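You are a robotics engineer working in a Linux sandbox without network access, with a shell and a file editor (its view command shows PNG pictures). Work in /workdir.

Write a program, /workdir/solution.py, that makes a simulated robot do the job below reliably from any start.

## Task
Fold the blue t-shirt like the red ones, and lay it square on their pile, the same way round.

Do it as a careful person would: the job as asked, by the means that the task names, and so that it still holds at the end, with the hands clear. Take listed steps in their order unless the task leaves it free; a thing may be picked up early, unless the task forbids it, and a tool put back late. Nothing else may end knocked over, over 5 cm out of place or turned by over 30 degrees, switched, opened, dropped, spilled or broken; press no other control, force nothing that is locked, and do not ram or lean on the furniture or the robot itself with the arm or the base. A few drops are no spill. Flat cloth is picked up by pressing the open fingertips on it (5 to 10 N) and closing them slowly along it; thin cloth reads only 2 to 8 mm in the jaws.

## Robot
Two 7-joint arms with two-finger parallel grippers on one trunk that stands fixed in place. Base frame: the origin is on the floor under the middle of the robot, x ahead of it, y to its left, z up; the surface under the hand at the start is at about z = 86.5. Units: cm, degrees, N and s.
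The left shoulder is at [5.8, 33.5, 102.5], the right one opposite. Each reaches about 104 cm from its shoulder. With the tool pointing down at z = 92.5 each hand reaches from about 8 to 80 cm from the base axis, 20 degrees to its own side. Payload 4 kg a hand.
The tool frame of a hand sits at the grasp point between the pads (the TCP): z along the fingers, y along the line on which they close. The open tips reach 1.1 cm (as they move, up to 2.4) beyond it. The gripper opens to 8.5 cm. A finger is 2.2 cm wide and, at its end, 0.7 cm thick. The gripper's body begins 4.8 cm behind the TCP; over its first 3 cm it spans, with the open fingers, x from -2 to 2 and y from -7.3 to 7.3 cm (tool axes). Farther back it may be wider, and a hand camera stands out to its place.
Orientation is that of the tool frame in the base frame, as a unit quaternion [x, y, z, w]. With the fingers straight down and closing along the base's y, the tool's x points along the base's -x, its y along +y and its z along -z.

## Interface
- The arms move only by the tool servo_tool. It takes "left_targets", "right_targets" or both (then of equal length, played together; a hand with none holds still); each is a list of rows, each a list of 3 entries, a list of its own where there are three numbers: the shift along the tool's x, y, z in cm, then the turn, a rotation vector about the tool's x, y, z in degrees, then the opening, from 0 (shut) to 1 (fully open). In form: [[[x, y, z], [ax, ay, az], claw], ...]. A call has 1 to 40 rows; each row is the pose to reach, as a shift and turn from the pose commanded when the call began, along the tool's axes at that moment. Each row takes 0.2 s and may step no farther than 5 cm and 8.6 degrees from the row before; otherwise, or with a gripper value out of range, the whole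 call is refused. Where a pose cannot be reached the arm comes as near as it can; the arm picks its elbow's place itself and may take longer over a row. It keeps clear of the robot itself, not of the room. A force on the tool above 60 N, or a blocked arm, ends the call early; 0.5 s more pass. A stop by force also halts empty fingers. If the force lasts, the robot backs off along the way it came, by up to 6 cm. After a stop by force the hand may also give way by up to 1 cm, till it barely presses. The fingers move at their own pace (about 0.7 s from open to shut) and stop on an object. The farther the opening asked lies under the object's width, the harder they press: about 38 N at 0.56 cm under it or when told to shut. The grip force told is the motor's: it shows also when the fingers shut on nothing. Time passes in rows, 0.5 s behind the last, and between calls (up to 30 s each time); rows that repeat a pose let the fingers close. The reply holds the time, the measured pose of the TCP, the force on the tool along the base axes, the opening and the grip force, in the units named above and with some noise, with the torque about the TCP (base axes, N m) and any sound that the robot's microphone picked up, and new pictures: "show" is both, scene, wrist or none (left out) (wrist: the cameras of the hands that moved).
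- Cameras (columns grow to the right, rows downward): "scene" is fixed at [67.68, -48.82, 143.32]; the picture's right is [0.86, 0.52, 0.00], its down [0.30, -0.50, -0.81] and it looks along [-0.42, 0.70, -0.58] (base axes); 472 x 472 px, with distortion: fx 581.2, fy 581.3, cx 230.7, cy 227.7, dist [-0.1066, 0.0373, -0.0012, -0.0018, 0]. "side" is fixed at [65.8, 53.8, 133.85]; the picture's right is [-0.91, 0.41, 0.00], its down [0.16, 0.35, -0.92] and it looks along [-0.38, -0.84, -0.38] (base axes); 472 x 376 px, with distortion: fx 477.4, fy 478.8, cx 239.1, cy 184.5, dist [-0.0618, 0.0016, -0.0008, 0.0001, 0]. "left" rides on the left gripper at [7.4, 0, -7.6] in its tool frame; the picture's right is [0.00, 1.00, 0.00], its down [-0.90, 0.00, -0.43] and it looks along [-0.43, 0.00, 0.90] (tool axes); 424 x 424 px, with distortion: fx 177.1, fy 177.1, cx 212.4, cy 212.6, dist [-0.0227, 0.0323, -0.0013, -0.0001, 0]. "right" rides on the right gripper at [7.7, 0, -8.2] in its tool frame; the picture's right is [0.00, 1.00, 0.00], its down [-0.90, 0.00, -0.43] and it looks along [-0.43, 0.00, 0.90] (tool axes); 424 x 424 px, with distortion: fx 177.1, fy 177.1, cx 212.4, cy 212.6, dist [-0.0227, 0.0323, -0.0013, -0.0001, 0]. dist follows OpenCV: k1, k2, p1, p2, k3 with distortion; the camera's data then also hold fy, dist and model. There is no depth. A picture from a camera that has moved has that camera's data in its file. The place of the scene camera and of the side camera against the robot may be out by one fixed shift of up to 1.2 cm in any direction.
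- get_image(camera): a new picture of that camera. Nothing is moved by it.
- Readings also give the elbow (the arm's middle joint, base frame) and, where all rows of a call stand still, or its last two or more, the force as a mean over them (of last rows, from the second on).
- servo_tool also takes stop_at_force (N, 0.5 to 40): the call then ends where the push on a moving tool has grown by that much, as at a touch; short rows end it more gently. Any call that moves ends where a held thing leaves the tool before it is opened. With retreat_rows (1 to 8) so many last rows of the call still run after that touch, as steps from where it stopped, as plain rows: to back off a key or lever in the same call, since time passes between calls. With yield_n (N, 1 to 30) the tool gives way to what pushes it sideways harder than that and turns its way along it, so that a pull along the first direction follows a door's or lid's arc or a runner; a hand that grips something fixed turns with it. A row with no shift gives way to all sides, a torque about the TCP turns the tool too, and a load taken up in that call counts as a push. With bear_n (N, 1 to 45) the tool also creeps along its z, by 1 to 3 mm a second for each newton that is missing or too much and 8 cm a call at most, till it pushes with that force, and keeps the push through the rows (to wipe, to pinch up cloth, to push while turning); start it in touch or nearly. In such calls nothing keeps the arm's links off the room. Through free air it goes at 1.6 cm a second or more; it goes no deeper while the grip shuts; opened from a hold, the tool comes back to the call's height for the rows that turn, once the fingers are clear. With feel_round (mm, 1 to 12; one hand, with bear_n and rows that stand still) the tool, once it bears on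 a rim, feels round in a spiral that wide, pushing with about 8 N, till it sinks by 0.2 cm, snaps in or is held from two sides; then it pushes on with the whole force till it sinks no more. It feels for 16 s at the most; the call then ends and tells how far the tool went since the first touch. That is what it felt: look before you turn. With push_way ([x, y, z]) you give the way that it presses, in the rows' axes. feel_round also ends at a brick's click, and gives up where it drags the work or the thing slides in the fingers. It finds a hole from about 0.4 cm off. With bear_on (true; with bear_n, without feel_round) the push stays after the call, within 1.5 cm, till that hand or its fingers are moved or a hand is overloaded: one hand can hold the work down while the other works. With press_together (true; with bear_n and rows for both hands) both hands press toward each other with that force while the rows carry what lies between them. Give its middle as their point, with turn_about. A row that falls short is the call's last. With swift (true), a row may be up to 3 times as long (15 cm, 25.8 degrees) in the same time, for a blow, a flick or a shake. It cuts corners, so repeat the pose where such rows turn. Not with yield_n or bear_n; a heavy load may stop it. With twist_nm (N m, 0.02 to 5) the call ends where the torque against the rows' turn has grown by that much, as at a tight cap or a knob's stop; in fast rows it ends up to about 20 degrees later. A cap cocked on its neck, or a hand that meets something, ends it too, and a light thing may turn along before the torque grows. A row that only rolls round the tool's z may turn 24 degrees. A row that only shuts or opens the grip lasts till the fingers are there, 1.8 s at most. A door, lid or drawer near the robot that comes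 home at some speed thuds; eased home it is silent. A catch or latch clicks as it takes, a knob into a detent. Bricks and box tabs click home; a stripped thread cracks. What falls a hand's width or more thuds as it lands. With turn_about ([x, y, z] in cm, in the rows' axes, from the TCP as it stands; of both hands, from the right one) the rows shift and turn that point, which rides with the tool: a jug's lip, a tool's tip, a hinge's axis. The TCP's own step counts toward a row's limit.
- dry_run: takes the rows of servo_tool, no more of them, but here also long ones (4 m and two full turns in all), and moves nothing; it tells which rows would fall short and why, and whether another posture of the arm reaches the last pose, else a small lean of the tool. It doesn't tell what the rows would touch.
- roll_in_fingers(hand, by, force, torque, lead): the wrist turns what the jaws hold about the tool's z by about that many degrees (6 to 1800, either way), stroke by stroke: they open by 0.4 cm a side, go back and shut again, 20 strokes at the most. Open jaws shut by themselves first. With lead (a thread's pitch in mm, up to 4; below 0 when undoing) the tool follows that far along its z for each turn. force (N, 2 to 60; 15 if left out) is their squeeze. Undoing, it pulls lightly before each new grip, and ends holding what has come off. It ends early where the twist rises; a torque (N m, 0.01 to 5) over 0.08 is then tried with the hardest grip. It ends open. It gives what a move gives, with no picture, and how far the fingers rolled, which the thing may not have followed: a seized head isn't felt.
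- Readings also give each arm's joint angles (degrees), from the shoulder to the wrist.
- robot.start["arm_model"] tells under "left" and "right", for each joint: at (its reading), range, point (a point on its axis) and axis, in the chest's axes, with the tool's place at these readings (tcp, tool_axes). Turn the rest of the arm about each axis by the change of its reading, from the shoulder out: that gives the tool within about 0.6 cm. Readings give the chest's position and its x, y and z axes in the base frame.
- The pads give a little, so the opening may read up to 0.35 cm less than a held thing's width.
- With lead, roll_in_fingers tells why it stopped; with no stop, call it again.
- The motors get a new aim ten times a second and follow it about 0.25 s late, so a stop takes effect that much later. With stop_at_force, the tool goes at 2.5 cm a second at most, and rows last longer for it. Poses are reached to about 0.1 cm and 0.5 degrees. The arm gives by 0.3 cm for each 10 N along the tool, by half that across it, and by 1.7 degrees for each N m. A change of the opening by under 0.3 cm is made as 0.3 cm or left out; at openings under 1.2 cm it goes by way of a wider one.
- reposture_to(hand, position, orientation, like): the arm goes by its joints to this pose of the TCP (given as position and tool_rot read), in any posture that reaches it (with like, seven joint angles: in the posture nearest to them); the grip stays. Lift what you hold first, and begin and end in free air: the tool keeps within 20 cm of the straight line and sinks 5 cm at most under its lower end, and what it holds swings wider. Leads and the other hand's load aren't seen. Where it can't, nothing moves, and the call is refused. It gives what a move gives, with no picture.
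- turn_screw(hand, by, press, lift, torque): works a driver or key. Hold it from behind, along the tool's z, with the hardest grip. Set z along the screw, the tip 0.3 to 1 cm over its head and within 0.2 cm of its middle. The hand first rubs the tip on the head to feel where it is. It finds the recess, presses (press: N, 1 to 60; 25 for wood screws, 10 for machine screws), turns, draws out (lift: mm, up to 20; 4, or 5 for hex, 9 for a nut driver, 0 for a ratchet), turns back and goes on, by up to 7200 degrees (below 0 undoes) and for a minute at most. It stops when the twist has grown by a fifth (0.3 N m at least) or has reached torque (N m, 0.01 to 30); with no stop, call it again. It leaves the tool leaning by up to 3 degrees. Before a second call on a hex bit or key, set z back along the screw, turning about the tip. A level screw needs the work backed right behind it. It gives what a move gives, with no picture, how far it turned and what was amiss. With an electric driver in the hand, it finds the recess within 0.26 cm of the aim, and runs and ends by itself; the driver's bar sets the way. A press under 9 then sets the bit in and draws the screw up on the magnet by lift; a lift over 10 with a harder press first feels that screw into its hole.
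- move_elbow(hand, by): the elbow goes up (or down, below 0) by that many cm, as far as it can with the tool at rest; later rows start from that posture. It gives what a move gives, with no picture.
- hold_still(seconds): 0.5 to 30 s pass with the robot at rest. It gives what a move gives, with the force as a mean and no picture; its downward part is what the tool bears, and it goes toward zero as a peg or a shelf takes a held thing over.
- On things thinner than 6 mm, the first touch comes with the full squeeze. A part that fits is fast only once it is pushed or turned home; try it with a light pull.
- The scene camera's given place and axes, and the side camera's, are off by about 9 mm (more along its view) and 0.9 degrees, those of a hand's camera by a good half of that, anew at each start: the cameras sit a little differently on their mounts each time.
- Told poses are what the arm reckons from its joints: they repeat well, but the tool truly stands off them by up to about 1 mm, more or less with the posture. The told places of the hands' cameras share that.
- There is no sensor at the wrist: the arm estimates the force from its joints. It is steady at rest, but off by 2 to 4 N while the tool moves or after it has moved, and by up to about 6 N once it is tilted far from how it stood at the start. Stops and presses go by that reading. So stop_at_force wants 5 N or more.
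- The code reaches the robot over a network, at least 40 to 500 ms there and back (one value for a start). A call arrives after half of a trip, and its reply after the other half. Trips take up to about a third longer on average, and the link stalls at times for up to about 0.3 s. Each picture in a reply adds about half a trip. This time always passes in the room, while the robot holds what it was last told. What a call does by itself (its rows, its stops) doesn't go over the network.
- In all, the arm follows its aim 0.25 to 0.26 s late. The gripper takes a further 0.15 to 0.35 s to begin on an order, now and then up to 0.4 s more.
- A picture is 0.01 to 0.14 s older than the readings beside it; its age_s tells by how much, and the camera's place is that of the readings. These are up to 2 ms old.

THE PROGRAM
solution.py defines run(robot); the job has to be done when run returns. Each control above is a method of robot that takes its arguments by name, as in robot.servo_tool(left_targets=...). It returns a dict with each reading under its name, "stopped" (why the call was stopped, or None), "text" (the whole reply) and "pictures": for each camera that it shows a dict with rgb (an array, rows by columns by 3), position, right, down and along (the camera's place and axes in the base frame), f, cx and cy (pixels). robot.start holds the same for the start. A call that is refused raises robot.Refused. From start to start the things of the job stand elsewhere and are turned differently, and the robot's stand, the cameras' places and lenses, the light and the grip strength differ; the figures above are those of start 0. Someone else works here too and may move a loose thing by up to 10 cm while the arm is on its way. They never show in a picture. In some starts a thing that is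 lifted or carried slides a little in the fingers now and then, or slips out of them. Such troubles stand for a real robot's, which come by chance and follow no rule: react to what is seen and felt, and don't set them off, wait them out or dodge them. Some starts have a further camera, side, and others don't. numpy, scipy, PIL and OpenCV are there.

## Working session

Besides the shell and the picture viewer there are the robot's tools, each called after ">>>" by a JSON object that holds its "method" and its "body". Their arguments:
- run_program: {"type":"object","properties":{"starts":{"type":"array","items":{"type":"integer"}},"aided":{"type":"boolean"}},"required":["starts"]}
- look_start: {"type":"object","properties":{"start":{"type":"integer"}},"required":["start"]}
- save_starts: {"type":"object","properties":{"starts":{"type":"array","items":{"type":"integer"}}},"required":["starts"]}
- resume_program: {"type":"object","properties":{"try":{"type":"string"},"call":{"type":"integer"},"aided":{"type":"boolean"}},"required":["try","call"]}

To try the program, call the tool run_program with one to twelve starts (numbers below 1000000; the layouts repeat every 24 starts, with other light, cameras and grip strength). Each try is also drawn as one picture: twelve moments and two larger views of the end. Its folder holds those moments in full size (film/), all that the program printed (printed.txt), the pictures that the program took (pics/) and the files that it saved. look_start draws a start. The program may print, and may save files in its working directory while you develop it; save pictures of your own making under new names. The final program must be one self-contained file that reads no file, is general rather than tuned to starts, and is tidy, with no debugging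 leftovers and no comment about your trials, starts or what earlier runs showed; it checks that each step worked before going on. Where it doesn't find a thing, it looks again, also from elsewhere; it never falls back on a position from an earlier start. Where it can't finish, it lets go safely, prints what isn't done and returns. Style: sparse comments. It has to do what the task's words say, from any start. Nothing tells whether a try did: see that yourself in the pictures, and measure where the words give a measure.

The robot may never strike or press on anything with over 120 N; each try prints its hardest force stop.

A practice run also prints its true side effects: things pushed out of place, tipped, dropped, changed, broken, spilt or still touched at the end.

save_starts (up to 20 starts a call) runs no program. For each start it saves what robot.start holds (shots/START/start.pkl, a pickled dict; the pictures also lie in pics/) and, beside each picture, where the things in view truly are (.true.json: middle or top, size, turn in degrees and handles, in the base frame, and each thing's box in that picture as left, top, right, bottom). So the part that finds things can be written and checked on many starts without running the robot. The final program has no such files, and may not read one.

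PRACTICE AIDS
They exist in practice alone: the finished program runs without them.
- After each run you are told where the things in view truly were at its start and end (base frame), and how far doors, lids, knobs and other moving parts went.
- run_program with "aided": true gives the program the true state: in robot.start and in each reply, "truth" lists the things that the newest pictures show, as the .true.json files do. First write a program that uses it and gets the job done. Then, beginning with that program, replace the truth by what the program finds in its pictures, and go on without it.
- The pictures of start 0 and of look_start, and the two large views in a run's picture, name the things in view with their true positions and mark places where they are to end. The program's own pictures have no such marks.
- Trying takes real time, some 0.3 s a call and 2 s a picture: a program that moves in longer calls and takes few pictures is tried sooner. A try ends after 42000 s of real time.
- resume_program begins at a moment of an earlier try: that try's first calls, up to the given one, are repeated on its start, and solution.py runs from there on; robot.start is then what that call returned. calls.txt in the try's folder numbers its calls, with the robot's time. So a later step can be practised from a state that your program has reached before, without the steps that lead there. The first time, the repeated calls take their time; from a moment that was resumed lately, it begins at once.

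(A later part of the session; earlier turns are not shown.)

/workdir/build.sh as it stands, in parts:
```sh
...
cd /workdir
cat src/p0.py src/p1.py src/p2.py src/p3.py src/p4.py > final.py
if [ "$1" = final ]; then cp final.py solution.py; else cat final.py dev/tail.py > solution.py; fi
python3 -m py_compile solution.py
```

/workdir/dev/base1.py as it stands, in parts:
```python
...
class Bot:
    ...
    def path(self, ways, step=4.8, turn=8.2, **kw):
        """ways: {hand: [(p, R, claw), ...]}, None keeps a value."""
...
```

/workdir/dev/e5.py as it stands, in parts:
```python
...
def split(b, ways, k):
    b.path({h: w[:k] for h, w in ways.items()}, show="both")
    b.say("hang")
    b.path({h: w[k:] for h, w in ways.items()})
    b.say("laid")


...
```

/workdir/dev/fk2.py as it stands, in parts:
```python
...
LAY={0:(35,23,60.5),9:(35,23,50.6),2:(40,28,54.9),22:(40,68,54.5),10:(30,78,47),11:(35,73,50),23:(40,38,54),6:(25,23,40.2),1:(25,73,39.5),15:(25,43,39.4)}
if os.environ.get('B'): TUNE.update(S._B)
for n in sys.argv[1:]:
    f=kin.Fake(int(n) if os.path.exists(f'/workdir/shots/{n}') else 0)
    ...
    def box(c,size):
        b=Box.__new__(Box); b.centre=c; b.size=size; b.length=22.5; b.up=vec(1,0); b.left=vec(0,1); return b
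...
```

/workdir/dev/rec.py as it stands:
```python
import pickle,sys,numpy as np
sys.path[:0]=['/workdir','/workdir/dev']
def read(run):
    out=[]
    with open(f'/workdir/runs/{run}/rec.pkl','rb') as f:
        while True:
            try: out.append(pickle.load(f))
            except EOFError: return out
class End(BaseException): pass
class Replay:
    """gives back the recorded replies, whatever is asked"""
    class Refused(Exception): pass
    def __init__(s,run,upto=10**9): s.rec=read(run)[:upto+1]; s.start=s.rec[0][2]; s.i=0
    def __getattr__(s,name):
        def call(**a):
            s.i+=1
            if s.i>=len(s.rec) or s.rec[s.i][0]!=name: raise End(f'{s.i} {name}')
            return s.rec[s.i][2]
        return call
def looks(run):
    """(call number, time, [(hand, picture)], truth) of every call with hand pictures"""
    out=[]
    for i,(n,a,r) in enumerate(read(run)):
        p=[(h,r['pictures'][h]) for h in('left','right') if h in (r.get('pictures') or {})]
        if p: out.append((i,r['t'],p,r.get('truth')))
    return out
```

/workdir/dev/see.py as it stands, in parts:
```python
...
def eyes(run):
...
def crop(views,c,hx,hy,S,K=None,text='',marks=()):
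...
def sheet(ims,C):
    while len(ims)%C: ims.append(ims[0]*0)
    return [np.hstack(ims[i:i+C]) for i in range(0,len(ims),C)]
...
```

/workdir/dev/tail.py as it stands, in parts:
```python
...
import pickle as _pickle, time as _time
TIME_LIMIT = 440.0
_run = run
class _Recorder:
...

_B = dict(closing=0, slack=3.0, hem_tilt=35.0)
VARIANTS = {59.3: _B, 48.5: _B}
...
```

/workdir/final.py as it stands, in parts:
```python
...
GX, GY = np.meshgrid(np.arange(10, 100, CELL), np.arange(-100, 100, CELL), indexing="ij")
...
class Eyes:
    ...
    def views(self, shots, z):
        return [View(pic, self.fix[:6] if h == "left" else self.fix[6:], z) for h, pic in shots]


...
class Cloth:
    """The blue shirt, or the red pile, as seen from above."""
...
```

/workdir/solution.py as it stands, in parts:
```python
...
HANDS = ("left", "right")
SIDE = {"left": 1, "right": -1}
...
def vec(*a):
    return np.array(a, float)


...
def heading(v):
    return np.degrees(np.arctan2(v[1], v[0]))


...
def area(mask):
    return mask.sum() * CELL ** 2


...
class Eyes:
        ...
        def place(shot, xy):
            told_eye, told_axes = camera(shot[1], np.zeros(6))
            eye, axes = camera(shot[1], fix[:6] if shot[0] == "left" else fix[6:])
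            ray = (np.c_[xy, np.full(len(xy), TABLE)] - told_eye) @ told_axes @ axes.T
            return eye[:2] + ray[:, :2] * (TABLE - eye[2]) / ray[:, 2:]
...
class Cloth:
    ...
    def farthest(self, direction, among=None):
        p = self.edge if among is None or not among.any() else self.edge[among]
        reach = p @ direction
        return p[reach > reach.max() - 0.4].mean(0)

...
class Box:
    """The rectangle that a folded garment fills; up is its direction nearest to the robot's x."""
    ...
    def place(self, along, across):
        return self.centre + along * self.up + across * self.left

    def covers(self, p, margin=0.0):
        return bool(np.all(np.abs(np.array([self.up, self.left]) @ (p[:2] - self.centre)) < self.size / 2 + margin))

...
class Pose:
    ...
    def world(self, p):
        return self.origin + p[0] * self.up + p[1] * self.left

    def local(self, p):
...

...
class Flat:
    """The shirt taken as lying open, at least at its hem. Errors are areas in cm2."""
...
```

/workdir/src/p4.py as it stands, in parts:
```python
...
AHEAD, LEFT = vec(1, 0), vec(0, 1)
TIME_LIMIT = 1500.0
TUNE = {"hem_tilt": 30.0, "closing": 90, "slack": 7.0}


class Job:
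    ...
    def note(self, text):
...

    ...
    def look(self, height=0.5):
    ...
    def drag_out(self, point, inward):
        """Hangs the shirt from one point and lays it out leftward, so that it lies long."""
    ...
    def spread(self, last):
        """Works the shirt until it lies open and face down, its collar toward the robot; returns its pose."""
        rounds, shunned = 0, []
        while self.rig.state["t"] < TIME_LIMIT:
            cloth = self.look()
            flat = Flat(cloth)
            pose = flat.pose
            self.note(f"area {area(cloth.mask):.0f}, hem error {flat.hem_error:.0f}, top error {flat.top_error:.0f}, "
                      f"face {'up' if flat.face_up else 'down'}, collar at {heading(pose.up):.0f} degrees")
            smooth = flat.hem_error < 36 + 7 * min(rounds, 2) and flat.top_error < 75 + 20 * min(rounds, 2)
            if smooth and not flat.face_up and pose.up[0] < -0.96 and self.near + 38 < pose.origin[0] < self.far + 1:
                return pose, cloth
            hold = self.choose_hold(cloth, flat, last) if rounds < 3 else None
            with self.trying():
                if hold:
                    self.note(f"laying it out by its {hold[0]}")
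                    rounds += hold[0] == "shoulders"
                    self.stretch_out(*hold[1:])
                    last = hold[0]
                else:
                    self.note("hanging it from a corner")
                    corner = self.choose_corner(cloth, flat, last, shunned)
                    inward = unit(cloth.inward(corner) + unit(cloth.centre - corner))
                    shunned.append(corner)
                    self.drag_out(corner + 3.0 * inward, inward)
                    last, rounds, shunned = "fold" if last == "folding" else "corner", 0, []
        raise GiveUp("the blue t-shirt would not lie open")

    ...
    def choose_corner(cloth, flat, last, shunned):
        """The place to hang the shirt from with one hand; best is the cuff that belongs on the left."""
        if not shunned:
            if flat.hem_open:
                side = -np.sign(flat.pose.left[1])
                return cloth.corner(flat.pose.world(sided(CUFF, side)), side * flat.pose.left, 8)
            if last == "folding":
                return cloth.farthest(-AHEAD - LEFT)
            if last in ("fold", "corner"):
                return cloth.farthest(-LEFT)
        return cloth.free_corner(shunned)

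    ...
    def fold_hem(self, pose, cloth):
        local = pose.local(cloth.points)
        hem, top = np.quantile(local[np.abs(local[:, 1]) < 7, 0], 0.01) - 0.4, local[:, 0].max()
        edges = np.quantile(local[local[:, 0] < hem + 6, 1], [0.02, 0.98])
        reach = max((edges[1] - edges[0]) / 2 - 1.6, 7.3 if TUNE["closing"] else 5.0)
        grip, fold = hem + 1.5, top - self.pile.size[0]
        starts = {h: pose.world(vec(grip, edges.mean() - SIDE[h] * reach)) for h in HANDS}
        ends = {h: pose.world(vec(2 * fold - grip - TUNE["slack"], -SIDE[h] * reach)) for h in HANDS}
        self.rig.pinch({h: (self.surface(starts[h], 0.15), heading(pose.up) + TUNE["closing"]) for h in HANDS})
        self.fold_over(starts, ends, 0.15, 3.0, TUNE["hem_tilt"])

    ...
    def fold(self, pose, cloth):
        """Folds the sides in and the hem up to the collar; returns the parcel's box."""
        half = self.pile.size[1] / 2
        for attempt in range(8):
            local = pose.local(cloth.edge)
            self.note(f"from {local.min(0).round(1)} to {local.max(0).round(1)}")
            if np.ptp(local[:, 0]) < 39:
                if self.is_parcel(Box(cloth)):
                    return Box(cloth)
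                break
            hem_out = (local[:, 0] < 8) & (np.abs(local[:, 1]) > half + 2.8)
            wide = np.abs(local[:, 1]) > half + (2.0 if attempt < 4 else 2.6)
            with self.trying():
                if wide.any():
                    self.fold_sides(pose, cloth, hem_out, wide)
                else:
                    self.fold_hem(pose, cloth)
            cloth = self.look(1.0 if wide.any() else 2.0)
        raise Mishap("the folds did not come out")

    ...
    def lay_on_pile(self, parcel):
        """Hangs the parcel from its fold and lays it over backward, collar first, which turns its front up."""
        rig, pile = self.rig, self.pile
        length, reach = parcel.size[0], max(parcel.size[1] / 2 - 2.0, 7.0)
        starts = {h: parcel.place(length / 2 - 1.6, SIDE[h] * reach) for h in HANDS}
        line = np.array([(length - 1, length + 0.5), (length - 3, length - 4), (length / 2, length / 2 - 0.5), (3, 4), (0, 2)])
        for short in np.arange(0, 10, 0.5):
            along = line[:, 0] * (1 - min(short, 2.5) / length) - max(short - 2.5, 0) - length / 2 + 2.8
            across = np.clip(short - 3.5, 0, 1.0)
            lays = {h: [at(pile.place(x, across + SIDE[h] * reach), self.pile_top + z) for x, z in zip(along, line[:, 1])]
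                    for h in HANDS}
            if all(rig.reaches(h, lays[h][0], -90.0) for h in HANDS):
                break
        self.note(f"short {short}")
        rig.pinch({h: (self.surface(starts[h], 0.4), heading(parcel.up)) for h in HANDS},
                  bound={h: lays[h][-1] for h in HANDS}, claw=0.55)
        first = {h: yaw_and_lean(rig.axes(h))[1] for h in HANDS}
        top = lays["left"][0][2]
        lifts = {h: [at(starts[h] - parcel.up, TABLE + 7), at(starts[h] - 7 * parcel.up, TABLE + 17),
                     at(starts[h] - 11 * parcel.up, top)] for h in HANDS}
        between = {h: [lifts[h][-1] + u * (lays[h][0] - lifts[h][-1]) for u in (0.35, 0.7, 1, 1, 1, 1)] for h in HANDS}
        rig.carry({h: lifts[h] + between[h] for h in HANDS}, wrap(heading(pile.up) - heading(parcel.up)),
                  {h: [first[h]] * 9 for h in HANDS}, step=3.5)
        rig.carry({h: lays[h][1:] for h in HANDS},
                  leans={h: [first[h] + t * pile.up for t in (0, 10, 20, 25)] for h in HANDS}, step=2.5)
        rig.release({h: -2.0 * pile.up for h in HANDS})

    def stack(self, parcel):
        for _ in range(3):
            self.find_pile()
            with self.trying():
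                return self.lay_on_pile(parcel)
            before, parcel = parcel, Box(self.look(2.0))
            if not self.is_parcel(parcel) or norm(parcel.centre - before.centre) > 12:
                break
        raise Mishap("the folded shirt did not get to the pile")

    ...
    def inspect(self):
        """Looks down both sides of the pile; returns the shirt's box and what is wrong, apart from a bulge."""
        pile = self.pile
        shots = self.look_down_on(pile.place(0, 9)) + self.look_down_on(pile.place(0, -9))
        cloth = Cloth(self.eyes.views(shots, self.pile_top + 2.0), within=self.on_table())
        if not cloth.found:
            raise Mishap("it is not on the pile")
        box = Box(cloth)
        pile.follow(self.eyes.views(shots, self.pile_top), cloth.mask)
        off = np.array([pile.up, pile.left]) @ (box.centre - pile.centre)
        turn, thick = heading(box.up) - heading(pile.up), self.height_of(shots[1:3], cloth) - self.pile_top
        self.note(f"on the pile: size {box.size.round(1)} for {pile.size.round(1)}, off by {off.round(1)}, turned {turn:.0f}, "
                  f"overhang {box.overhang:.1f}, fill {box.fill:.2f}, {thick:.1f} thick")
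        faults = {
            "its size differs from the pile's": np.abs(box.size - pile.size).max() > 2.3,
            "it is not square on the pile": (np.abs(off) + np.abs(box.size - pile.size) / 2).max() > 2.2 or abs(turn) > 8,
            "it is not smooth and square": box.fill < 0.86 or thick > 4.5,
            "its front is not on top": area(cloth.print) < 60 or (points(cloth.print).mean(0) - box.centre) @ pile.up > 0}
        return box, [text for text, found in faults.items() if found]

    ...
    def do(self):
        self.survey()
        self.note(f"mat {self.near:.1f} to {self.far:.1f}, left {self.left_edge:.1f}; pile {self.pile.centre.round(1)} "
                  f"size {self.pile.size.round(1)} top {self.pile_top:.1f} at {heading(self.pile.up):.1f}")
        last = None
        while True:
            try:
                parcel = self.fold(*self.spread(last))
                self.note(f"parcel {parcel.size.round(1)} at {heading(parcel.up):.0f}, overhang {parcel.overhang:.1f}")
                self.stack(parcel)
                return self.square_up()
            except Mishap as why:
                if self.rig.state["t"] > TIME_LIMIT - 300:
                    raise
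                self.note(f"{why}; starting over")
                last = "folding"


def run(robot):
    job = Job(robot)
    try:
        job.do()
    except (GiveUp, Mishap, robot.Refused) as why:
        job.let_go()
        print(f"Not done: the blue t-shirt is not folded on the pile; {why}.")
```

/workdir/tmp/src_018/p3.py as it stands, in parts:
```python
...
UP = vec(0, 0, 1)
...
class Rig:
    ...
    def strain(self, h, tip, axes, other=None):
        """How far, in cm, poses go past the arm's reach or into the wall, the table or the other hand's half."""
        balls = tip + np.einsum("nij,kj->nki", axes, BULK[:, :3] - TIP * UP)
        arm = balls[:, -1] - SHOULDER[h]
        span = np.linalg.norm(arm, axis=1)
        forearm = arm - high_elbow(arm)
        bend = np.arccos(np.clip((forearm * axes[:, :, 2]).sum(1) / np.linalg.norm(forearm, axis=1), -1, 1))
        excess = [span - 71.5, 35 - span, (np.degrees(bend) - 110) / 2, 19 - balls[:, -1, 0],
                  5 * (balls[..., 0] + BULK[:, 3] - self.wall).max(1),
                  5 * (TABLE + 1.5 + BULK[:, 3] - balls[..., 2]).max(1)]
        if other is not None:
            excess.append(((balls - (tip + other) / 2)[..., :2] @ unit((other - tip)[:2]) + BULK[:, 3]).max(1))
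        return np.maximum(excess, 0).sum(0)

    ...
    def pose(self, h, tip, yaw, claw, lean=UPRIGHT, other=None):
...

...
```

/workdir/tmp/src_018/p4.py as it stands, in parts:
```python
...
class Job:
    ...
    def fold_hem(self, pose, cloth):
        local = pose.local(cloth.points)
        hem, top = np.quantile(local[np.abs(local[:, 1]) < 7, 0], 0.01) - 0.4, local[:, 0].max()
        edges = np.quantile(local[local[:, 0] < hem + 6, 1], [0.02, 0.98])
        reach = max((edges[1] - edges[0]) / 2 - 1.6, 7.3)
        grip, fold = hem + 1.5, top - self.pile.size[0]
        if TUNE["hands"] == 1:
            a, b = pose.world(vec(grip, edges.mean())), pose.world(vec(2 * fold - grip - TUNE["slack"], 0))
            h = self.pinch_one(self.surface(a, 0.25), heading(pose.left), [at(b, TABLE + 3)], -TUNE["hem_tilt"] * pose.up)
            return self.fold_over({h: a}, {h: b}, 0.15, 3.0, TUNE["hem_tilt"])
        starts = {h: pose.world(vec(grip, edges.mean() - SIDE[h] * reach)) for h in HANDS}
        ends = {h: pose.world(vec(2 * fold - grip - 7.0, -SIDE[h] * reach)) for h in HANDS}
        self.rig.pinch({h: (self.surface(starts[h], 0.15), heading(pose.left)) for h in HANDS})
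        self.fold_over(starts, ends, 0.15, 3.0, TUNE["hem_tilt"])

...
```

View /workdir/tmp/a.png

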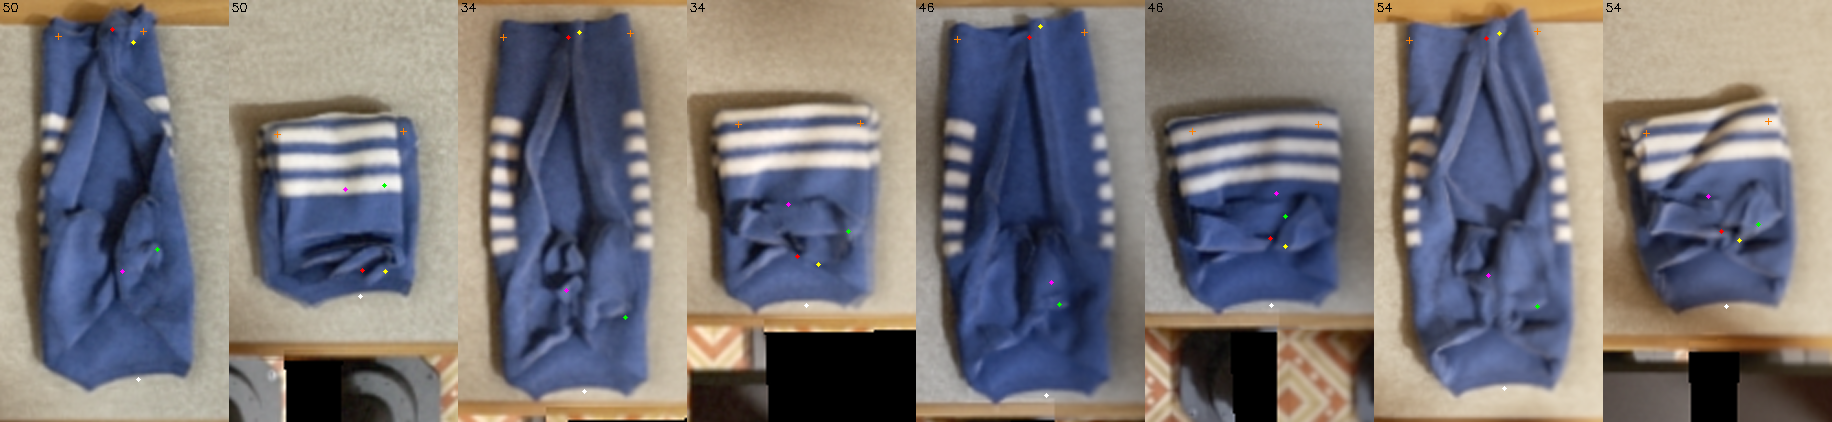

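```bash
cd /workdir; cp -r src tmp/src_019; python3 - <<'E'
def rep(a,b):
    global s
    assert s.count(a)==1,(s.count(a),a)
    s=s.replace(a,b)
def between(a,b,new):
    global s
    i=s.index(a);j=s.index(b,i);s=s[:i]+new+s[j:]
p='src/p3.py';s=open(p).read()
rep('''        excess = [span - 71.5, 35 - span, (np.degrees(bend) - 110) / 2, 19 - balls[:, -1, 0],''',
'''        body = 19 + np.clip((-SIDE[h] * balls[:, -1, 1] - 15) / 2, 0, 5)
        excess = [span - 71.5, 35 - span, (np.degrees(bend) - 110) / 2, body - balls[:, -1, 0],''')
rep("past the arm's reach or into the wall, the table or the other hand's half.","past the arm's reach or into the robot, the wall, the table or the other hand's half.")
open(p,'w').write(s)
p='src/p4.py';s=open(p).read()
rep('''TUNE = {"hem_tilt": 30.0, "closing": 90, "slack": 7.0}
''','')
rep('''            self.note(f"area {area(cloth.mask):.0f}, hem error {flat.hem_error:.0f}, top error {flat.top_error:.0f}, "
                      f"face {'up' if flat.face_up else 'down'}, collar at {heading(pose.up):.0f} degrees")
''','')
rep("flat.hem_error < 36 + 7 * min(rounds, 2)","flat.hem_error < 28 + 11 * min(rounds, 2)")
rep('''                    corner = self.choose_corner(cloth, flat, last, shunned)
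''','''                    corner = self.choose_corner(cloth, flat, last, shunned)
''')
rep("self.drag_out(corner + 3.0 * inward, inward)",'self.drag_out(corner + (2.0 if last == "fold" else 3.0) * inward, inward)')
rep('''            if last in ("fold", "corner"):
                return cloth.farthest(-LEFT)''','''            if last in ("fold", "corner"):
                return cloth.farthest(0.3 * AHEAD - LEFT)''')
rep('''        reach = max((edges[1] - edges[0]) / 2 - 1.6, 7.3 if TUNE["closing"] else 5.0)''','''        reach = np.clip(7.3, np.ptp(edges) / 2 - 1.6, np.ptp(edges) / 2)''')
rep('''        ends = {h: pose.world(vec(2 * fold - grip - TUNE["slack"], -SIDE[h] * reach)) for h in HANDS}''','''        # The cloth curls back under the fingers, so they stop short of the mirrored place.
        ends = {h: pose.world(vec(2 * fold - grip - 7.0, -SIDE[h] * reach)) for h in HANDS}''')
rep('heading(pose.up) + TUNE["closing"])','heading(pose.left))')
rep('TUNE["hem_tilt"])','30)')
rep('''            self.note(f"from {local.min(0).round(1)} to {local.max(0).round(1)}")
''','')
rep('''                if wide.any():
                    self.fold_sides''','''                self.note("folding the sides in" if wide.any() else "folding the hem up")
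                if wide.any():
                    self.fold_sides''')
rep('''        self.note(f"short {short}")
''','''        self.note("laying it on the pile")
''')
rep('''        between = {h: [lifts[h][-1] + u * (lays[h][0] - lifts[h][-1]) for u in (0.35, 0.7, 1, 1, 1, 1)] for h in HANDS}''',
'''        between = {h: [lifts[h][-1] + u * (lays[h][0] - lifts[h][-1]) + z * UP
                       for u, z in ((0.35, 2), (0.7, 2), (1, 1), (1, 0.5), (1, 0), (1, 0))] for h in HANDS}''')
rep('''            before, parcel = parcel, Box(self.look(2.0))
''','''            before, parcel = parcel, Box(self.look(2.0))
            if self.pile.covers(parcel.centre):
                return
''')
rep("abs(turn) > 8,","abs(turn) > 6,")
between('''        self.note(f"on the pile: size''','''        faults = {''','''        self.note(f"on the pile: {box.size.round(1)} cm against its {pile.size.round(1)}, {off.round(1)} cm off its middle, "
                  f"turned by {turn:.0f} degrees, {thick:.1f} cm thick, sticking out by {box.overhang:.1f} cm")
''')
rep('''        self.note(f"mat {self.near:.1f} to {self.far:.1f}, left {self.left_edge:.1f}; pile {self.pile.centre.round(1)} "
                  f"size {self.pile.size.round(1)} top {self.pile_top:.1f} at {heading(self.pile.up):.1f}")
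''','')
rep('''                parcel = self.fold(*self.spread(last))
                self.note(f"parcel {parcel.size.round(1)} at {heading(parcel.up):.0f}, overhang {parcel.overhang:.1f}")
                self.stack(parcel)
''','''                self.stack(self.fold(*self.spread(last)))
''')
rep('''        job.do()
    except (GiveUp, Mishap, robot.Refused) as why:''','''        job.do()
        print("Done: the blue t-shirt lies folded on the pile.")
    except (GiveUp, Mishap, robot.Refused, ValueError, IndexError) as why:''')
open(p,'w').write(s)
p='dev/tail.py';s=open(p).read()
rep('TIME_LIMIT = 440.0','TIME_LIMIT = 720.0')
s=s[:s.index('_B = dict')]+'''def _spy(cls, name, text):
    old = getattr(cls, name)

    def new(self, *a):
        print("          " + text(self, *a))
        return old(self, *a)
    setattr(cls, name, new)


_flat_init = Flat.__init__


def _flat(self, cloth):
    _flat_init(self, cloth)
    print(f"          area {area(cloth.mask):.0f}, hem error {self.hem_error:.0f}, top error {self.top_error:.0f}, "
          f"face {'up' if self.face_up else 'down'}, collar at {heading(self.pose.up):.0f} degrees")


Flat.__init__ = _flat
_spy(Job, "stack", lambda s, p: f"parcel {p.size.round(1)} at {heading(p.up):.0f}, overhang {p.overhang:.1f} fill {p.fill:.2f}")


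def run(robot):
    _run(robot if robot.__class__.__name__ in ("Fake", "Replay") else _Recorder(robot))
'''
open(p,'w').write(s)
p='dev/fk2.py';s=open(p).read()
rep("if os.environ.get('B'): TUNE.update(S._B)\n","")
open(p,'w').write(s)
E
./build.sh; grep -n TUNE solution.py; FROM=hem python3 dev/fk2.py 0 9 2 6 15 22 10 1 2>&1
```

```text
== 0 (35, 23, 60.5)
home[R R] look <l[50, -1]> <r[23, 0]>hem look pile stack[R R] pile[q3=71] tuck[err2.2 q3=102 R] pile[q3=107 q6=115] insp[q3=98 q6=115] look[q3=121] lookp[q1=105 q3=123] undo[R] look  t 128.4
== 9 (35, 23, 50.6)
home[R R] look <l[50, -1]> <r[23, 0]>hem look pile stack[R R] pile[q3=61] tuck[R] pile insp look lookp undo look  t 124.4
== 2 (40, 28, 54.9)
home[R R] look <l[55, -1]> <r[38, 0]>hem[q1=112 q3=76] look[q1=110 q3=62] pile stack[R R] pile tuck[R] pile insp look lookp undo look  t 120.6
== 6 (25, 23, 40.2)
home[R R] look <l[27, 0]> <r[10, 0]>hem look pile[q1=107 q3=116] stack[R] pile tuck[R] pile insp look lookp undo[R] look  t 124.6
== 15 (25, 43, 39.4)
home[R R] look <l[25, 0]> <r[25, 0]>hem look pile stack[R] pile tuck[R] pile insp look lookp undo[q3=66 R R] look[q3=67]  t 124.2
== 22 (40, 68, 54.5)
home[R R] look <l[25, 0]> <r[70, 8]>hem[q1=111 q3=65] look[q1=107] pile stack[R] pile tuck[R R] pile insp look lookp undo look  t 116.6
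== 10 (30, 78, 47)
home[R R] look <l[15, -10]> <r[40, 23]>hem[R] look pile stack[R] pile tuck[R] pile insp look lookp undo[R] look  t 119.6
== 1 (25, 73, 39.5)
home[R R] look <l[5, -13]> <r[30, 17]>hem[R] look pile stack[R] pile[q3=71] tuck[R] pile insp look lookp undo[R] look  t 119.6
```

>>> {"method": "run_program", "body": {"starts": [96,102,105,107,109,111,112,119]}}

```text
start 96: the program ran to its end; ended at 233 s after 76 calls; force stops 0; side effects: none; picture: runs/020_start96/film.png
truly, at the start (base frame, cm): small blue t-shirt middle [54.0, -6.5, 90.0], its own corners (two of the hem, then the upper outer ends) [[58.6, -6.9, 86.8], [54.7, -5.4, 86.6], [50.9, 1.4, 86.6], [53.9, -17.0, 86.6]], the middle of its top edge [48.5, -6.9, 87.1], 21% lying open
truly, at the end (base frame, cm): small blue t-shirt middle [57.0, -59.0, 92.3], its own corners (two of the hem, then the upper outer ends) [[64.2, -57.4, 91.6], [62.4, -64.9, 91.1], [59.7, -63.2, 92.4], [59.6, -58.1, 92.7]], the middle of its top edge [69.0, -60.1, 90.8], 27% lying open; folded red t-shirt middle [60.5, -58.7, 89.6], turned -86.0 degrees; folded red t-shirt middle [61.7, -58.1, 87.5], turned -89.0 degrees; iron heat dial middle [62.0, -96.5, 93.4], turned to 0.0 degrees (shut 0.0, open 270.0); iron middle [62.0, -95.0, 93.1], turned -90.0 degrees; iron cord middle [79.1, -100.0, 89.1]
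truly, parts that move: iron heat dial turns from 0 (shut) to 270 (open) degrees: 0 at the start, 0 to 0 on the way, 0 at the end
          area 292, hem error 410, top error 692, face down, collar at -0 degrees
  37.5 s  hanging it from a corner
          area 564, hem error 260, top error 586, face down, collar at 38 degrees
  60.2 s  laying it out by its ends
          area 1104, hem error 24, top error 323, face down, collar at 178 degrees
  79.4 s  laying it out by its hem
          area 1408, hem error 21, top error 34, face down, collar at 180 degrees
 102.6 s  folding the sides in
 131.3 s  folding the sides in
 163.5 s  folding the hem up
          parcel [21.9 18.6] at -1, overhang 0.4 fill 0.92
 195.4 s  laying it on the pile
 232.8 s  on the pile: [22.2 18.1] cm against its [22.6 18.5], [-1.2 -0.6] cm off its middle, turned by -1 degrees, 4.0 cm thick, sticking out by 0.7 cm
Done: the blue t-shirt lies folded on the pile.

start 102: the program ran to its end; ended at 318 s after 105 calls; force stops 0; side effects: none; picture: runs/020_start102/film.png
truly, at the start (base frame, cm): small blue t-shirt middle [42.4, -5.9, 90.0], its own corners (two of the hem, then the upper outer ends) [[46.8, -7.2, 86.8], [43.3, -5.0, 86.6], [41.0, 2.5, 86.6], [40.2, -16.1, 86.6]], the middle of its top edge [36.9, -5.1, 87.1], 21% lying open
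truly, at the end (base frame, cm): small blue t-shirt middle [39.4, -57.3, 92.0], its own corners (two of the hem, then the upper outer ends) [[44.0, -55.1, 91.6], [46.1, -61.3, 91.1], [46.8, -57.5, 91.5], [42.7, -59.5, 91.8]], the middle of its top edge [52.4, -55.4, 90.0], 31% lying open; folded red t-shirt middle [40.2, -58.3, 89.6], turned -88.0 degrees; folded red t-shirt middle [41.3, -57.8, 87.5], turned -90.0 degrees; iron middle [52.0, -95.0, 93.1], turned -90.0 degrees
          area 285, hem error 423, top error 719, face up, collar at 0 degrees
  37.0 s  hanging it from a corner
          area 604, hem error 233, top error 591, face up, collar at 37 degrees
  62.8 s  laying it out by its ends
          area 1050, hem error 176, top error 322, face up, collar at 108 degrees
  83.5 s  laying it out by its sleeves
          area 1025, hem error 44, top error 423, face down, collar at 178 degrees
 108.1 s  laying it out by its hem
          area 1273, hem error 27, top error 94, face down, collar at -177 degrees
 134.1 s  laying it out by its shoulders
          area 1396, hem error 24, top error 41, face down, collar at 177 degrees
 159.0 s  folding the sides in
 199.2 s  folding the sides in
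 239.8 s  folding the hem up
          parcel [21.9 19.3] at -2, overhang 0.5 fill 0.92
 271.9 s  laying it on the pile
 317.7 s  on the pile: [24.4 19.8] cm against its [22.3 18.5], [0.6 0.5] cm off its middle, turned by 1 degrees, 3.3 cm thick, sticking out by 0.9 cm
Done: the blue t-shirt lies folded on the pile.

start 105: the program ran to its end; ended at 556 s after 175 calls; force stops 0; side effects: none; picture: runs/020_start105/film.png
truly, at the start (base frame, cm): small blue t-shirt middle [51.3, -3.5, 90.0], its own corners (two of the hem, then the upper outer ends) [[55.8, -2.2, 86.8], [51.7, -2.2, 86.6], [45.7, 3.0, 86.6], [54.8, -13.3, 86.6]], the middle of its top edge [46.3, -5.7, 87.1], 21% lying open
truly, at the end (base frame, cm): small blue t-shirt middle [49.0, -58.0, 92.2], its own corners (two of the hem, then the upper outer ends) [[53.1, -55.4, 91.5], [53.8, -61.8, 91.3], [50.8, -61.8, 92.6], [52.0, -53.8, 92.3]], the middle of its top edge [62.3, -58.3, 90.5], 29% lying open; folded red t-shirt middle [50.6, -58.3, 89.6], turned -88.0 degrees; folded red t-shirt middle [51.6, -57.9, 87.5], turned -91.0 degrees; iron heat dial middle [62.0, -96.5, 93.4], turned to 0.0 degrees (shut 0.0, open 270.0); iron middle [62.0, -95.0, 93.1], turned -90.0 degrees
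truly, parts that move: iron heat dial turns from 0 (shut) to 270 (open) degrees: 0 at the start, 0 to 0 on the way, 0 at the end
          area 296, hem error 411, top error 715, face up, collar at 66 degrees
  38.4 s  hanging it from a corner
          area 559, hem error 257, top error 597, face down, collar at 37 degrees
  60.1 s  laying it out by its ends
          area 1180, hem error 33, top error 248, face down, collar at 180 degrees
  79.7 s  laying it out by its hem
          area 1411, hem error 26, top error 35, face down, collar at -178 degrees
 105.6 s  folding the sides in
 138.0 s  folding the sides in
 168.8 s  folding the hem up
          parcel [22.6 17.9] at -0, overhang 0.7 fill 0.91
 199.8 s  laying it on the pile
 238.4 s  on the pile: [23.3 17.7] cm against its [22.4 18.3], [ 0.2 -0.3] cm off its middle, turned by -1 degrees, 3.6 cm thick, sticking out by 0.7 cm
 238.4 s  its front is not on top; starting over
          area 397, hem error 302, top error 692, face down, collar at -90 degrees
 247.0 s  hanging it from a corner
          area 372, hem error 319, top error 688, face down, collar at 153 degrees
 272.1 s  hanging it from a corner
          area 619, hem error 229, top error 528, face down, collar at 138 degrees
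 295.4 s  laying it out by its ends
          area 911, hem error 234, top error 326, face up, collar at 111 degrees
 316.5 s  laying it out by its sleeves
          area 674, hem error 115, top error 577, face down, collar at -17 degrees
 339.6 s  hanging it from a corner
          area 698, hem error 267, top error 498, face up, collar at 134 degrees
 361.1 s  laying it out by its ends
          area 764, hem error 200, top error 539, face up, collar at 135 degrees
 380.7 s  laying it out by its sleeves
          area 1074, hem error 24, top error 339, face down, collar at -177 degrees
 405.3 s  laying it out by its hem
          area 1394, hem error 21, top error 39, face down, collar at -178 degrees
 429.5 s  folding the sides in
 456.9 s  folding the sides in
 488.1 s  folding the hem up
          parcel [22.7 18. ] at -0, overhang 0.6 fill 0.93
 518.7 s  laying it on the pile
 556.4 s  on the pile: [24.3 17.9] cm against its [22.6 18.4], [ 0.3 -0.2] cm off its middle, turned by -2 degrees, 3.6 cm thick, sticking out by 0.6 cm
Done: the blue t-shirt lies folded on the pile.

start 107: the program ran to its end; ended at 235 s after 65 calls; force stops 0; side effects: none; picture: runs/020_start107/film.png
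truly, at the start (base frame, cm): small blue t-shirt middle [48.6, 50.3, 90.0], its own corners (two of the hem, then the upper outer ends) [[53.1, 51.5, 86.8], [49.0, 51.6, 86.6], [43.1, 56.8, 86.6], [52.0, 40.4, 86.6]], the middle of its top edge [43.6, 48.1, 87.1], 21% lying open; folded red t-shirt middle [50.1, -8.7, 89.6], turned -90.0 degrees; folded red t-shirt middle [51.1, -8.3, 87.5], turned -92.0 degrees
truly, at the end (base frame, cm): small blue t-shirt middle [48.0, -8.6, 92.3], its own corners (two of the hem, then the upper outer ends) [[54.3, -4.0, 91.9], [52.6, -15.7, 91.7], [53.0, -12.0, 91.0], [54.2, -7.0, 91.3]], the middle of its top edge [60.6, -9.8, 90.8], 27% lying open; folded red t-shirt middle [50.1, -8.7, 89.6], turned -90.0 degrees; folded red t-shirt middle [51.1, -8.3, 87.5], turned -92.0 degrees; iron heat dial middle [62.0, -46.5, 93.4], turned to 0.0 degrees (shut 0.0, open 270.0); iron middle [62.0, -45.0, 93.1], turned -90.0 degrees
truly, parts that move: iron heat dial turns from 0 (shut) to 270 (open) degrees: 0 at the start, 0 to 0 on the way, 0 at the end; top left linen drawer slides from 0 (shut) to 328 (open) mm: 0 at the start, 0 to 0 on the way, 0 at the end; upper left linen drawer slides from 0 (shut) to 328 (open) mm: 0 at the start, 0 to 0 on the way, 0 at the end; top right linen drawer slides from 0 (shut) to 328 (open) mm: 0 at the start, 0 to 0 on the way, 0 at the end
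          area 293, hem error 411, top error 717, face up, collar at 72 degrees
  36.3 s  hanging it from a corner
          area 511, hem error 295, top error 609, face down, collar at 37 degrees
  59.3 s  laying it out by its ends
          area 1024, hem error 40, top error 390, face down, collar at 177 degrees
  77.5 s  laying it out by its hem
          area 1285, hem error 35, top error 112, face down, collar at -178 degrees
  98.5 s  laying it out by its shoulders
          area 1387, hem error 27, top error 38, face down, collar at -180 degrees
 124.1 s  folding the sides in
 152.6 s  folding the sides in
 179.9 s  folding the hem up
          parcel [21.1 17.7] at 1, overhang 0.7 fill 0.93
 200.6 s  laying it on the pile
 234.5 s  on the pile: [22.5 17.8] cm against its [22.6 18.3], [-0.2 -0.3] cm off its middle, turned by -3 degrees, 4.1 cm thick, sticking out by 0.6 cm
Done: the blue t-shirt lies folded on the pile.

start 109: the program ran to its end; ended at 569 s after 187 calls; force stops 0; side effects: none; picture: runs/020_start109/film.png
truly, at the start (base frame, cm): small blue t-shirt middle [46.3, -6.3, 90.0], its own corners (two of the hem, then the upper outer ends) [[50.9, -6.9, 86.8], [47.1, -5.3, 86.6], [43.6, 1.8, 86.6], [45.7, -16.8, 86.6]], the middle of its top edge [40.8, -6.4, 87.1], 21% lying open; folded red t-shirt middle [39.5, -59.0, 89.6], turned -89.0 degrees; folded red t-shirt middle [40.5, -58.6, 87.5], turned -91.0 degrees
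truly, at the end (base frame, cm): small blue t-shirt middle [37.8, -58.4, 92.3], its own corners (two of the hem, then the upper outer ends) [[42.3, -55.5, 91.2], [44.0, -64.7, 91.7], [41.9, -62.6, 92.4], [40.9, -55.8, 93.2]], the middle of its top edge [50.7, -56.5, 90.8], 27% lying open; folded red t-shirt middle [39.5, -59.0, 89.6], turned -89.0 degrees; folded red t-shirt middle [40.5, -58.6, 87.5], turned -91.0 degrees; iron middle [52.0, -95.0, 93.1], turned -90.0 degrees
truly, parts that move: top left linen drawer slides from 0 (shut) to 328 (open) mm: 0 at the start, 0 to 0 on the way, 0 at the end; iron heat dial turns from 0 (shut) to 270 (open) degrees: 0 at the start, 0 to 0 on the way, 0 at the end
          area 282, hem error 416, top error 690, face down, collar at 0 degrees
  38.1 s  hanging it from a corner
          area 532, hem error 261, top error 624, face down, collar at 35 degrees
  64.1 s  laying it out by its ends
          area 1055, hem error 35, top error 374, face down, collar at 180 degrees
  85.5 s  laying it out by its hem
          area 1330, hem error 27, top error 95, face down, collar at -178 degrees
 109.1 s  laying it out by its shoulders
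          area 1378, hem error 24, top error 39, face down, collar at -177 degrees
 134.3 s  folding the sides in
 168.1 s  folding the sides in
 206.6 s  folding the hem up
          parcel [21.2 17.3] at -0, overhang 0.5 fill 0.93
 235.2 s  laying it on the pile
 279.8 s  on the pile: [22.4 17.4] cm against its [22.6 18.3], [0.1 0.4] cm off its middle, turned by 3 degrees, 4.2 cm thick, sticking out by 1.0 cm
 279.8 s  its front is not on top; starting over
          area 377, hem error 315, top error 692, face down, collar at -90 degrees
 288.1 s  hanging it from a corner
          area 429, hem error 275, top error 686, face down, collar at 127 degrees
 317.7 s  hanging it from a corner
          area 575, hem error 249, top error 566, face down, collar at 139 degrees
 342.1 s  laying it out by its ends
          area 1184, hem error 157, top error 266, face up, collar at -83 degrees
 362.8 s  laying it out by its sleeves
          area 1086, hem error 44, top error 313, face down, collar at 172 degrees
 386.5 s  laying it out by its hem
          area 1366, hem error 18, top error 51, face down, collar at -180 degrees
 412.6 s  folding the sides in
 451.1 s  folding the sides in
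 495.2 s  folding the hem up
          parcel [22.2 16.9] at -3, overhang 0.4 fill 0.93
 526.9 s  laying it on the pile
 569.0 s  on the pile: [23.7 16.7] cm against its [22.3 18.2], [0.2 0.8] cm off its middle, turned by 2 degrees, 3.6 cm thick, sticking out by 0.4 cm
Done: the blue t-shirt lies folded on the pile.

start 111: the program ran to its end; ended at 282 s after 75 calls; force stops 0; side effects: none; picture: runs/020_start111/film.png
truly, at the start (base frame, cm): small blue t-shirt middle [41.1, 13.5, 90.0], its own corners (two of the hem, then the upper outer ends) [[45.8, 13.4, 86.8], [41.8, 14.7, 86.6], [37.6, 21.3, 86.6], [41.7, 3.1, 86.6]], the middle of its top edge [35.7, 12.8, 87.1], 21% lying open; folded red t-shirt middle [39.4, -38.8, 89.6], turned -90.0 degrees
truly, at the end (base frame, cm): small blue t-shirt middle [39.5, -39.0, 92.3], its own corners (two of the hem, then the upper outer ends) [[45.4, -35.5, 91.2], [44.6, -43.0, 92.0], [46.2, -44.9, 91.6], [44.4, -37.2, 91.8]], the middle of its top edge [51.7, -38.8, 89.1], 29% lying open; folded red t-shirt middle [39.4, -38.8, 89.6], turned -90.0 degrees; folded red t-shirt middle [40.4, -38.5, 87.5], turned -92.0 degrees; iron middle [52.0, -75.0, 93.1], turned -90.0 degrees
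          area 289, hem error 409, top error 718, face up, collar at 45 degrees
  38.8 s  hanging it from a corner
          area 558, hem error 276, top error 564, face down, collar at 138 degrees
  61.5 s  laying it out by its ends
          area 1105, hem error 46, top error 288, face down, collar at 180 degrees
  82.7 s  laying it out by its hem
          area 1312, hem error 40, top error 94, face down, collar at -175 degrees
 107.8 s  laying it out by its shoulders
          area 1401, hem error 21, top error 38, face down, collar at -177 degrees
 135.3 s  folding the sides in
 172.4 s  folding the sides in
 211.0 s  folding the hem up
          parcel [21.5 17.9] at 6, overhang 0.8 fill 0.91
 243.0 s  laying it on the pile
 281.6 s  on the pile: [24.1 18.1] cm against its [22.5 18.5], [1.  0.2] cm off its middle, turned by 2 degrees, 3.4 cm thick, sticking out by 0.4 cm
Done: the blue t-shirt lies folded on the pile.

start 112: the program ran to its end; ended at 281 s after 80 calls; force stops 0; side effects: none; picture: runs/020_start112/film.png
truly, at the start (base frame, cm): small blue t-shirt middle [52.7, 58.3, 90.0], its own corners (two of the hem, then the upper outer ends) [[57.2, 59.5, 86.8], [53.1, 59.6, 86.6], [47.2, 64.9, 86.6], [56.1, 48.4, 86.6]], the middle of its top edge [47.6, 56.2, 87.1], 21% lying open; folded red t-shirt middle [43.8, -4.0, 89.6], turned -88.0 degrees; folded red t-shirt middle [44.8, -3.5, 87.5], turned -91.0 degrees
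truly, at the end (base frame, cm): small blue t-shirt middle [42.1, -4.0, 92.4], its own corners (two of the hem, then the upper outer ends) [[50.5, -1.3, 91.6], [46.3, -8.0, 91.0], [46.3, -10.8, 90.8], [45.3, -4.6, 91.4]], the middle of its top edge [55.4, -4.2, 90.8], 28% lying open; folded red t-shirt middle [43.8, -4.0, 89.6], turned -88.0 degrees; folded red t-shirt middle [44.8, -3.5, 87.5], turned -91.0 degrees; iron heat dial middle [57.0, -41.5, 93.4], turned to 0.0 degrees (shut 0.0, open 270.0); iron middle [57.0, -40.0, 93.1], turned -90.0 degrees
truly, parts that move: iron heat dial turns from 0 (shut) to 270 (open) degrees: 0 at the start, 0 to 0 on the way, 0 at the end; top left linen drawer slides from 0 (shut) to 328 (open) mm: 0 at the start, 0 to 0 on the way, 0 at the end; upper left linen drawer slides from 0 (shut) to 328 (open) mm: 0 at the start, 0 to 0 on the way, 0 at the end; top right linen drawer slides from 0 (shut) to 328 (open) mm: 0 at the start, 0 to 0 on the way, 0 at the end
          area 305, hem error 402, top error 708, face up, collar at 56 degrees
  38.1 s  hanging it from a corner
          area 499, hem error 304, top error 605, face down, collar at 39 degrees
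  62.7 s  laying it out by its ends
          area 1063, hem error 55, top error 331, face down, collar at -180 degrees
  87.7 s  laying it out by its hem
          area 1307, hem error 42, top error 98, face down, collar at -175 degrees
 110.8 s  laying it out by its shoulders
          area 1380, hem error 24, top error 38, face down, collar at -176 degrees
 136.9 s  folding the sides in
 163.2 s  folding the sides in
 189.1 s  folding the hem up
 201.8 s  the fingers shut on nothing
 223.0 s  folding the hem up
          parcel [22.1 18.5] at 3, overhang 0.5 fill 0.92
 246.1 s  laying it on the pile
 280.6 s  on the pile: [23.1 18.6] cm against its [22.5 18.5], [-0.2  0.1] cm off its middle, turned by 3 degrees, 4.3 cm thick, sticking out by 0.5 cm
Done: the blue t-shirt lies folded on the pile.

start 119: the program ran to its end; ended at 685 s after 187 calls; force stops 0; side effects: none; picture: runs/020_start119/film.png
truly, at the start (base frame, cm): small blue t-shirt middle [52.6, 17.4, 90.0], its own corners (two of the hem, then the upper outer ends) [[57.0, 16.1, 86.8], [53.5, 18.3, 86.6], [51.2, 25.8, 86.6], [50.3, 7.2, 86.6]], the middle of its top edge [47.1, 18.2, 87.1], 20% lying open
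truly, at the end (base frame, cm): small blue t-shirt middle [51.9, -43.7, 92.2], its own corners (two of the hem, then the upper outer ends) [[54.7, -43.0, 91.6], [55.1, -45.8, 91.5], [56.6, -45.5, 90.7], [55.3, -39.5, 91.3]], the middle of its top edge [66.0, -42.4, 90.8], 30% lying open; folded red t-shirt middle [54.5, -44.0, 89.6], turned -89.0 degrees; folded red t-shirt middle [55.5, -43.5, 87.5], turned -91.0 degrees
truly, parts that move: iron heat dial turns from 0 (shut) to 270 (open) degrees: 0 at the start, 0 to 0 on the way, 0 at the end
 error 450, top error 715, face up, collar at 32 degrees
  38.0 s  hanging it from a corner
          area 638, hem error 200, top error 557, face down, collar at 135 degrees
  61.8 s  laying it out by its ends
          area 1080, hem error 31, top error 341, face down, collar at 178 degrees
  82.5 s  laying it out by its hem
          area 1373, hem error 29, top error 60, face down, collar at -178 degrees
 110.9 s  laying it out by its shoulders
          area 1421, hem error 20, top error 32, face down, collar at -180 degrees
 134.9 s  folding the sides in
 167.1 s  folding the sides in
 215.4 s  folding the hem up
          parcel [22.8 18.3] at -2, overhang 1.0 fill 0.95
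 242.8 s  laying it on the pile
 284.8 s  on the pile: [25.4 18.5] cm against its [22.5 18.3], [0.1 1.1] cm off its middle, turned by -0 degrees, 3.5 cm thick, sticking out by 0.6 cm
 284.8 s  its size differs from the pile's; starting over
          area 431, hem error 276, top error 686, face down, collar at -91 degrees
 293.4 s  hanging it from a corner
          area 363, hem error 318, top error 690, face down, collar at 135 degrees
 324.1 s  hanging it from a corner
          area 744, hem error 174, top error 500, face down, collar at 140 degrees
 353.2 s  laying it out by its ends
          area 750, hem error 259, top error 452, face up, collar at 132 degrees
 374.3 s  hanging it from a corner
          area 787, hem error 205, top error 426, face down, collar at -44 degrees
 398.2 s  laying it out by its ends
          area 1005, hem error 112, top error 296, face down, collar at -101 degrees
 419.8 s  laying it out by its sleeves
          area 1064, hem error 54, top error 375, face up, collar at -173 degrees
 443.3 s  hanging it from a corner
          area 709, hem error 158, top error 551, face down, collar at 142 degrees
 465.0 s  laying it out by its ends
          area 1030, hem error 35, top error 393, face down, collar at 175 degrees
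 487.0 s  laying it out by its hem
          area 1402, hem error 22, top error 36, face down, collar at -179 degrees
 511.9 s  folding the sides in
 557.0 s  folding the sides in
 603.4 s  folding the hem up
          parcel [23.8 17.9] at 3, overhang 0.4 fill 0.92
 630.8 s  laying it on the pile
 673.4 s  on the pile: [25.5 17.5] cm against its [22.5 18.3], [-0.2 -0.4] cm off its middle, turned by -3 degrees, 3.9 cm thick, sticking out by 0.9 cm
Not done: the blue t-shirt is not folded on the pile; its size differs from the pile's.
```

```bash
cd /workdir; cat > dev/fin2.py <<'E'
"""python3 dev/fin2.py out.png run ...: every inspection on the pile, from above, with the pile's true outline where known"""
import sys,re;sys.path[:0]=['/workdir/dev']
from see import *
ims=[]
for run in sys.argv[2:]:
    E=eyes(run);L=rec.looks(run)
    for l in open(f'runs/{run}/printed.txt'):
        if 'on the pile:' not in l: continue
        t=float(l.split()[0]);k=min(range(len(L)),key=lambda k:abs(L[k][1]-t))
        sh=[x[2][-1] for x in L[k-3:k+1]];c=np.mean([s[1]['position'][:2] for s in sh],0)-[2.6,0]
        V=E.views(sh,92.0);im=crop(V,c,16,13,3,None,f'{run[9:]} t{t:.0f}');n,m=im.shape[:2]
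        cl=Cloth(V,within=(GX>15)&(GX<92));b=Box(cl)
        print(run,t,'print',area(cl.print),'stripes',area(cl.stripes),'size',b.size.round(1),'fill %.2f'%b.fill)
        cv2.rectangle(im,(int(m/2-9.45*12),int(n/2-11.45*12)),(int(m/2+9.45*12),int(n/2+11.45*12)),(0,0,255),1)
        ims.append(im)
cv2.imwrite(sys.argv[1],np.vstack(sheet(ims,min(6,len(ims)))))
E
python3 dev/fin2.py tmp/f20.png $(ls runs | grep ^020)
```

```text
020_start102 317.7 print 99.6875 stripes 62.9375 size [24.3 19.8] fill 0.91
020_start105 238.4 print 58.5 stripes 48.5625 size [23.3 17.7] fill 0.94
020_start105 556.4 print 98.8125 stripes 60.875 size [24.  17.9] fill 0.95
020_start107 234.5 print 73.4375 stripes 54.125 size [22.5 17.9] fill 0.94
020_start109 279.8 print 55.875 stripes 39.5 size [22.3 17.4] fill 0.94
020_start109 569.0 print 65.4375 stripes 44.5625 size [23.7 16.7] fill 0.94
020_start111 281.6 print 103.6875 stripes 60.625 size [24.  18.1] fill 0.93
020_start112 280.6 print 81.5 stripes 63.1875 size [23.1 18.6] fill 0.91
020_start119 284.8 print 85.625 stripes 56.5625 size [25.5 18.5] fill 0.93
020_start119 673.4 print 109.3125 stripes 55.0625 size [25.5 17.5] fill 0.94
020_start96 232.8 print 89.5625 stripes 65.125 size [21.9 18.1] fill 0.94
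```

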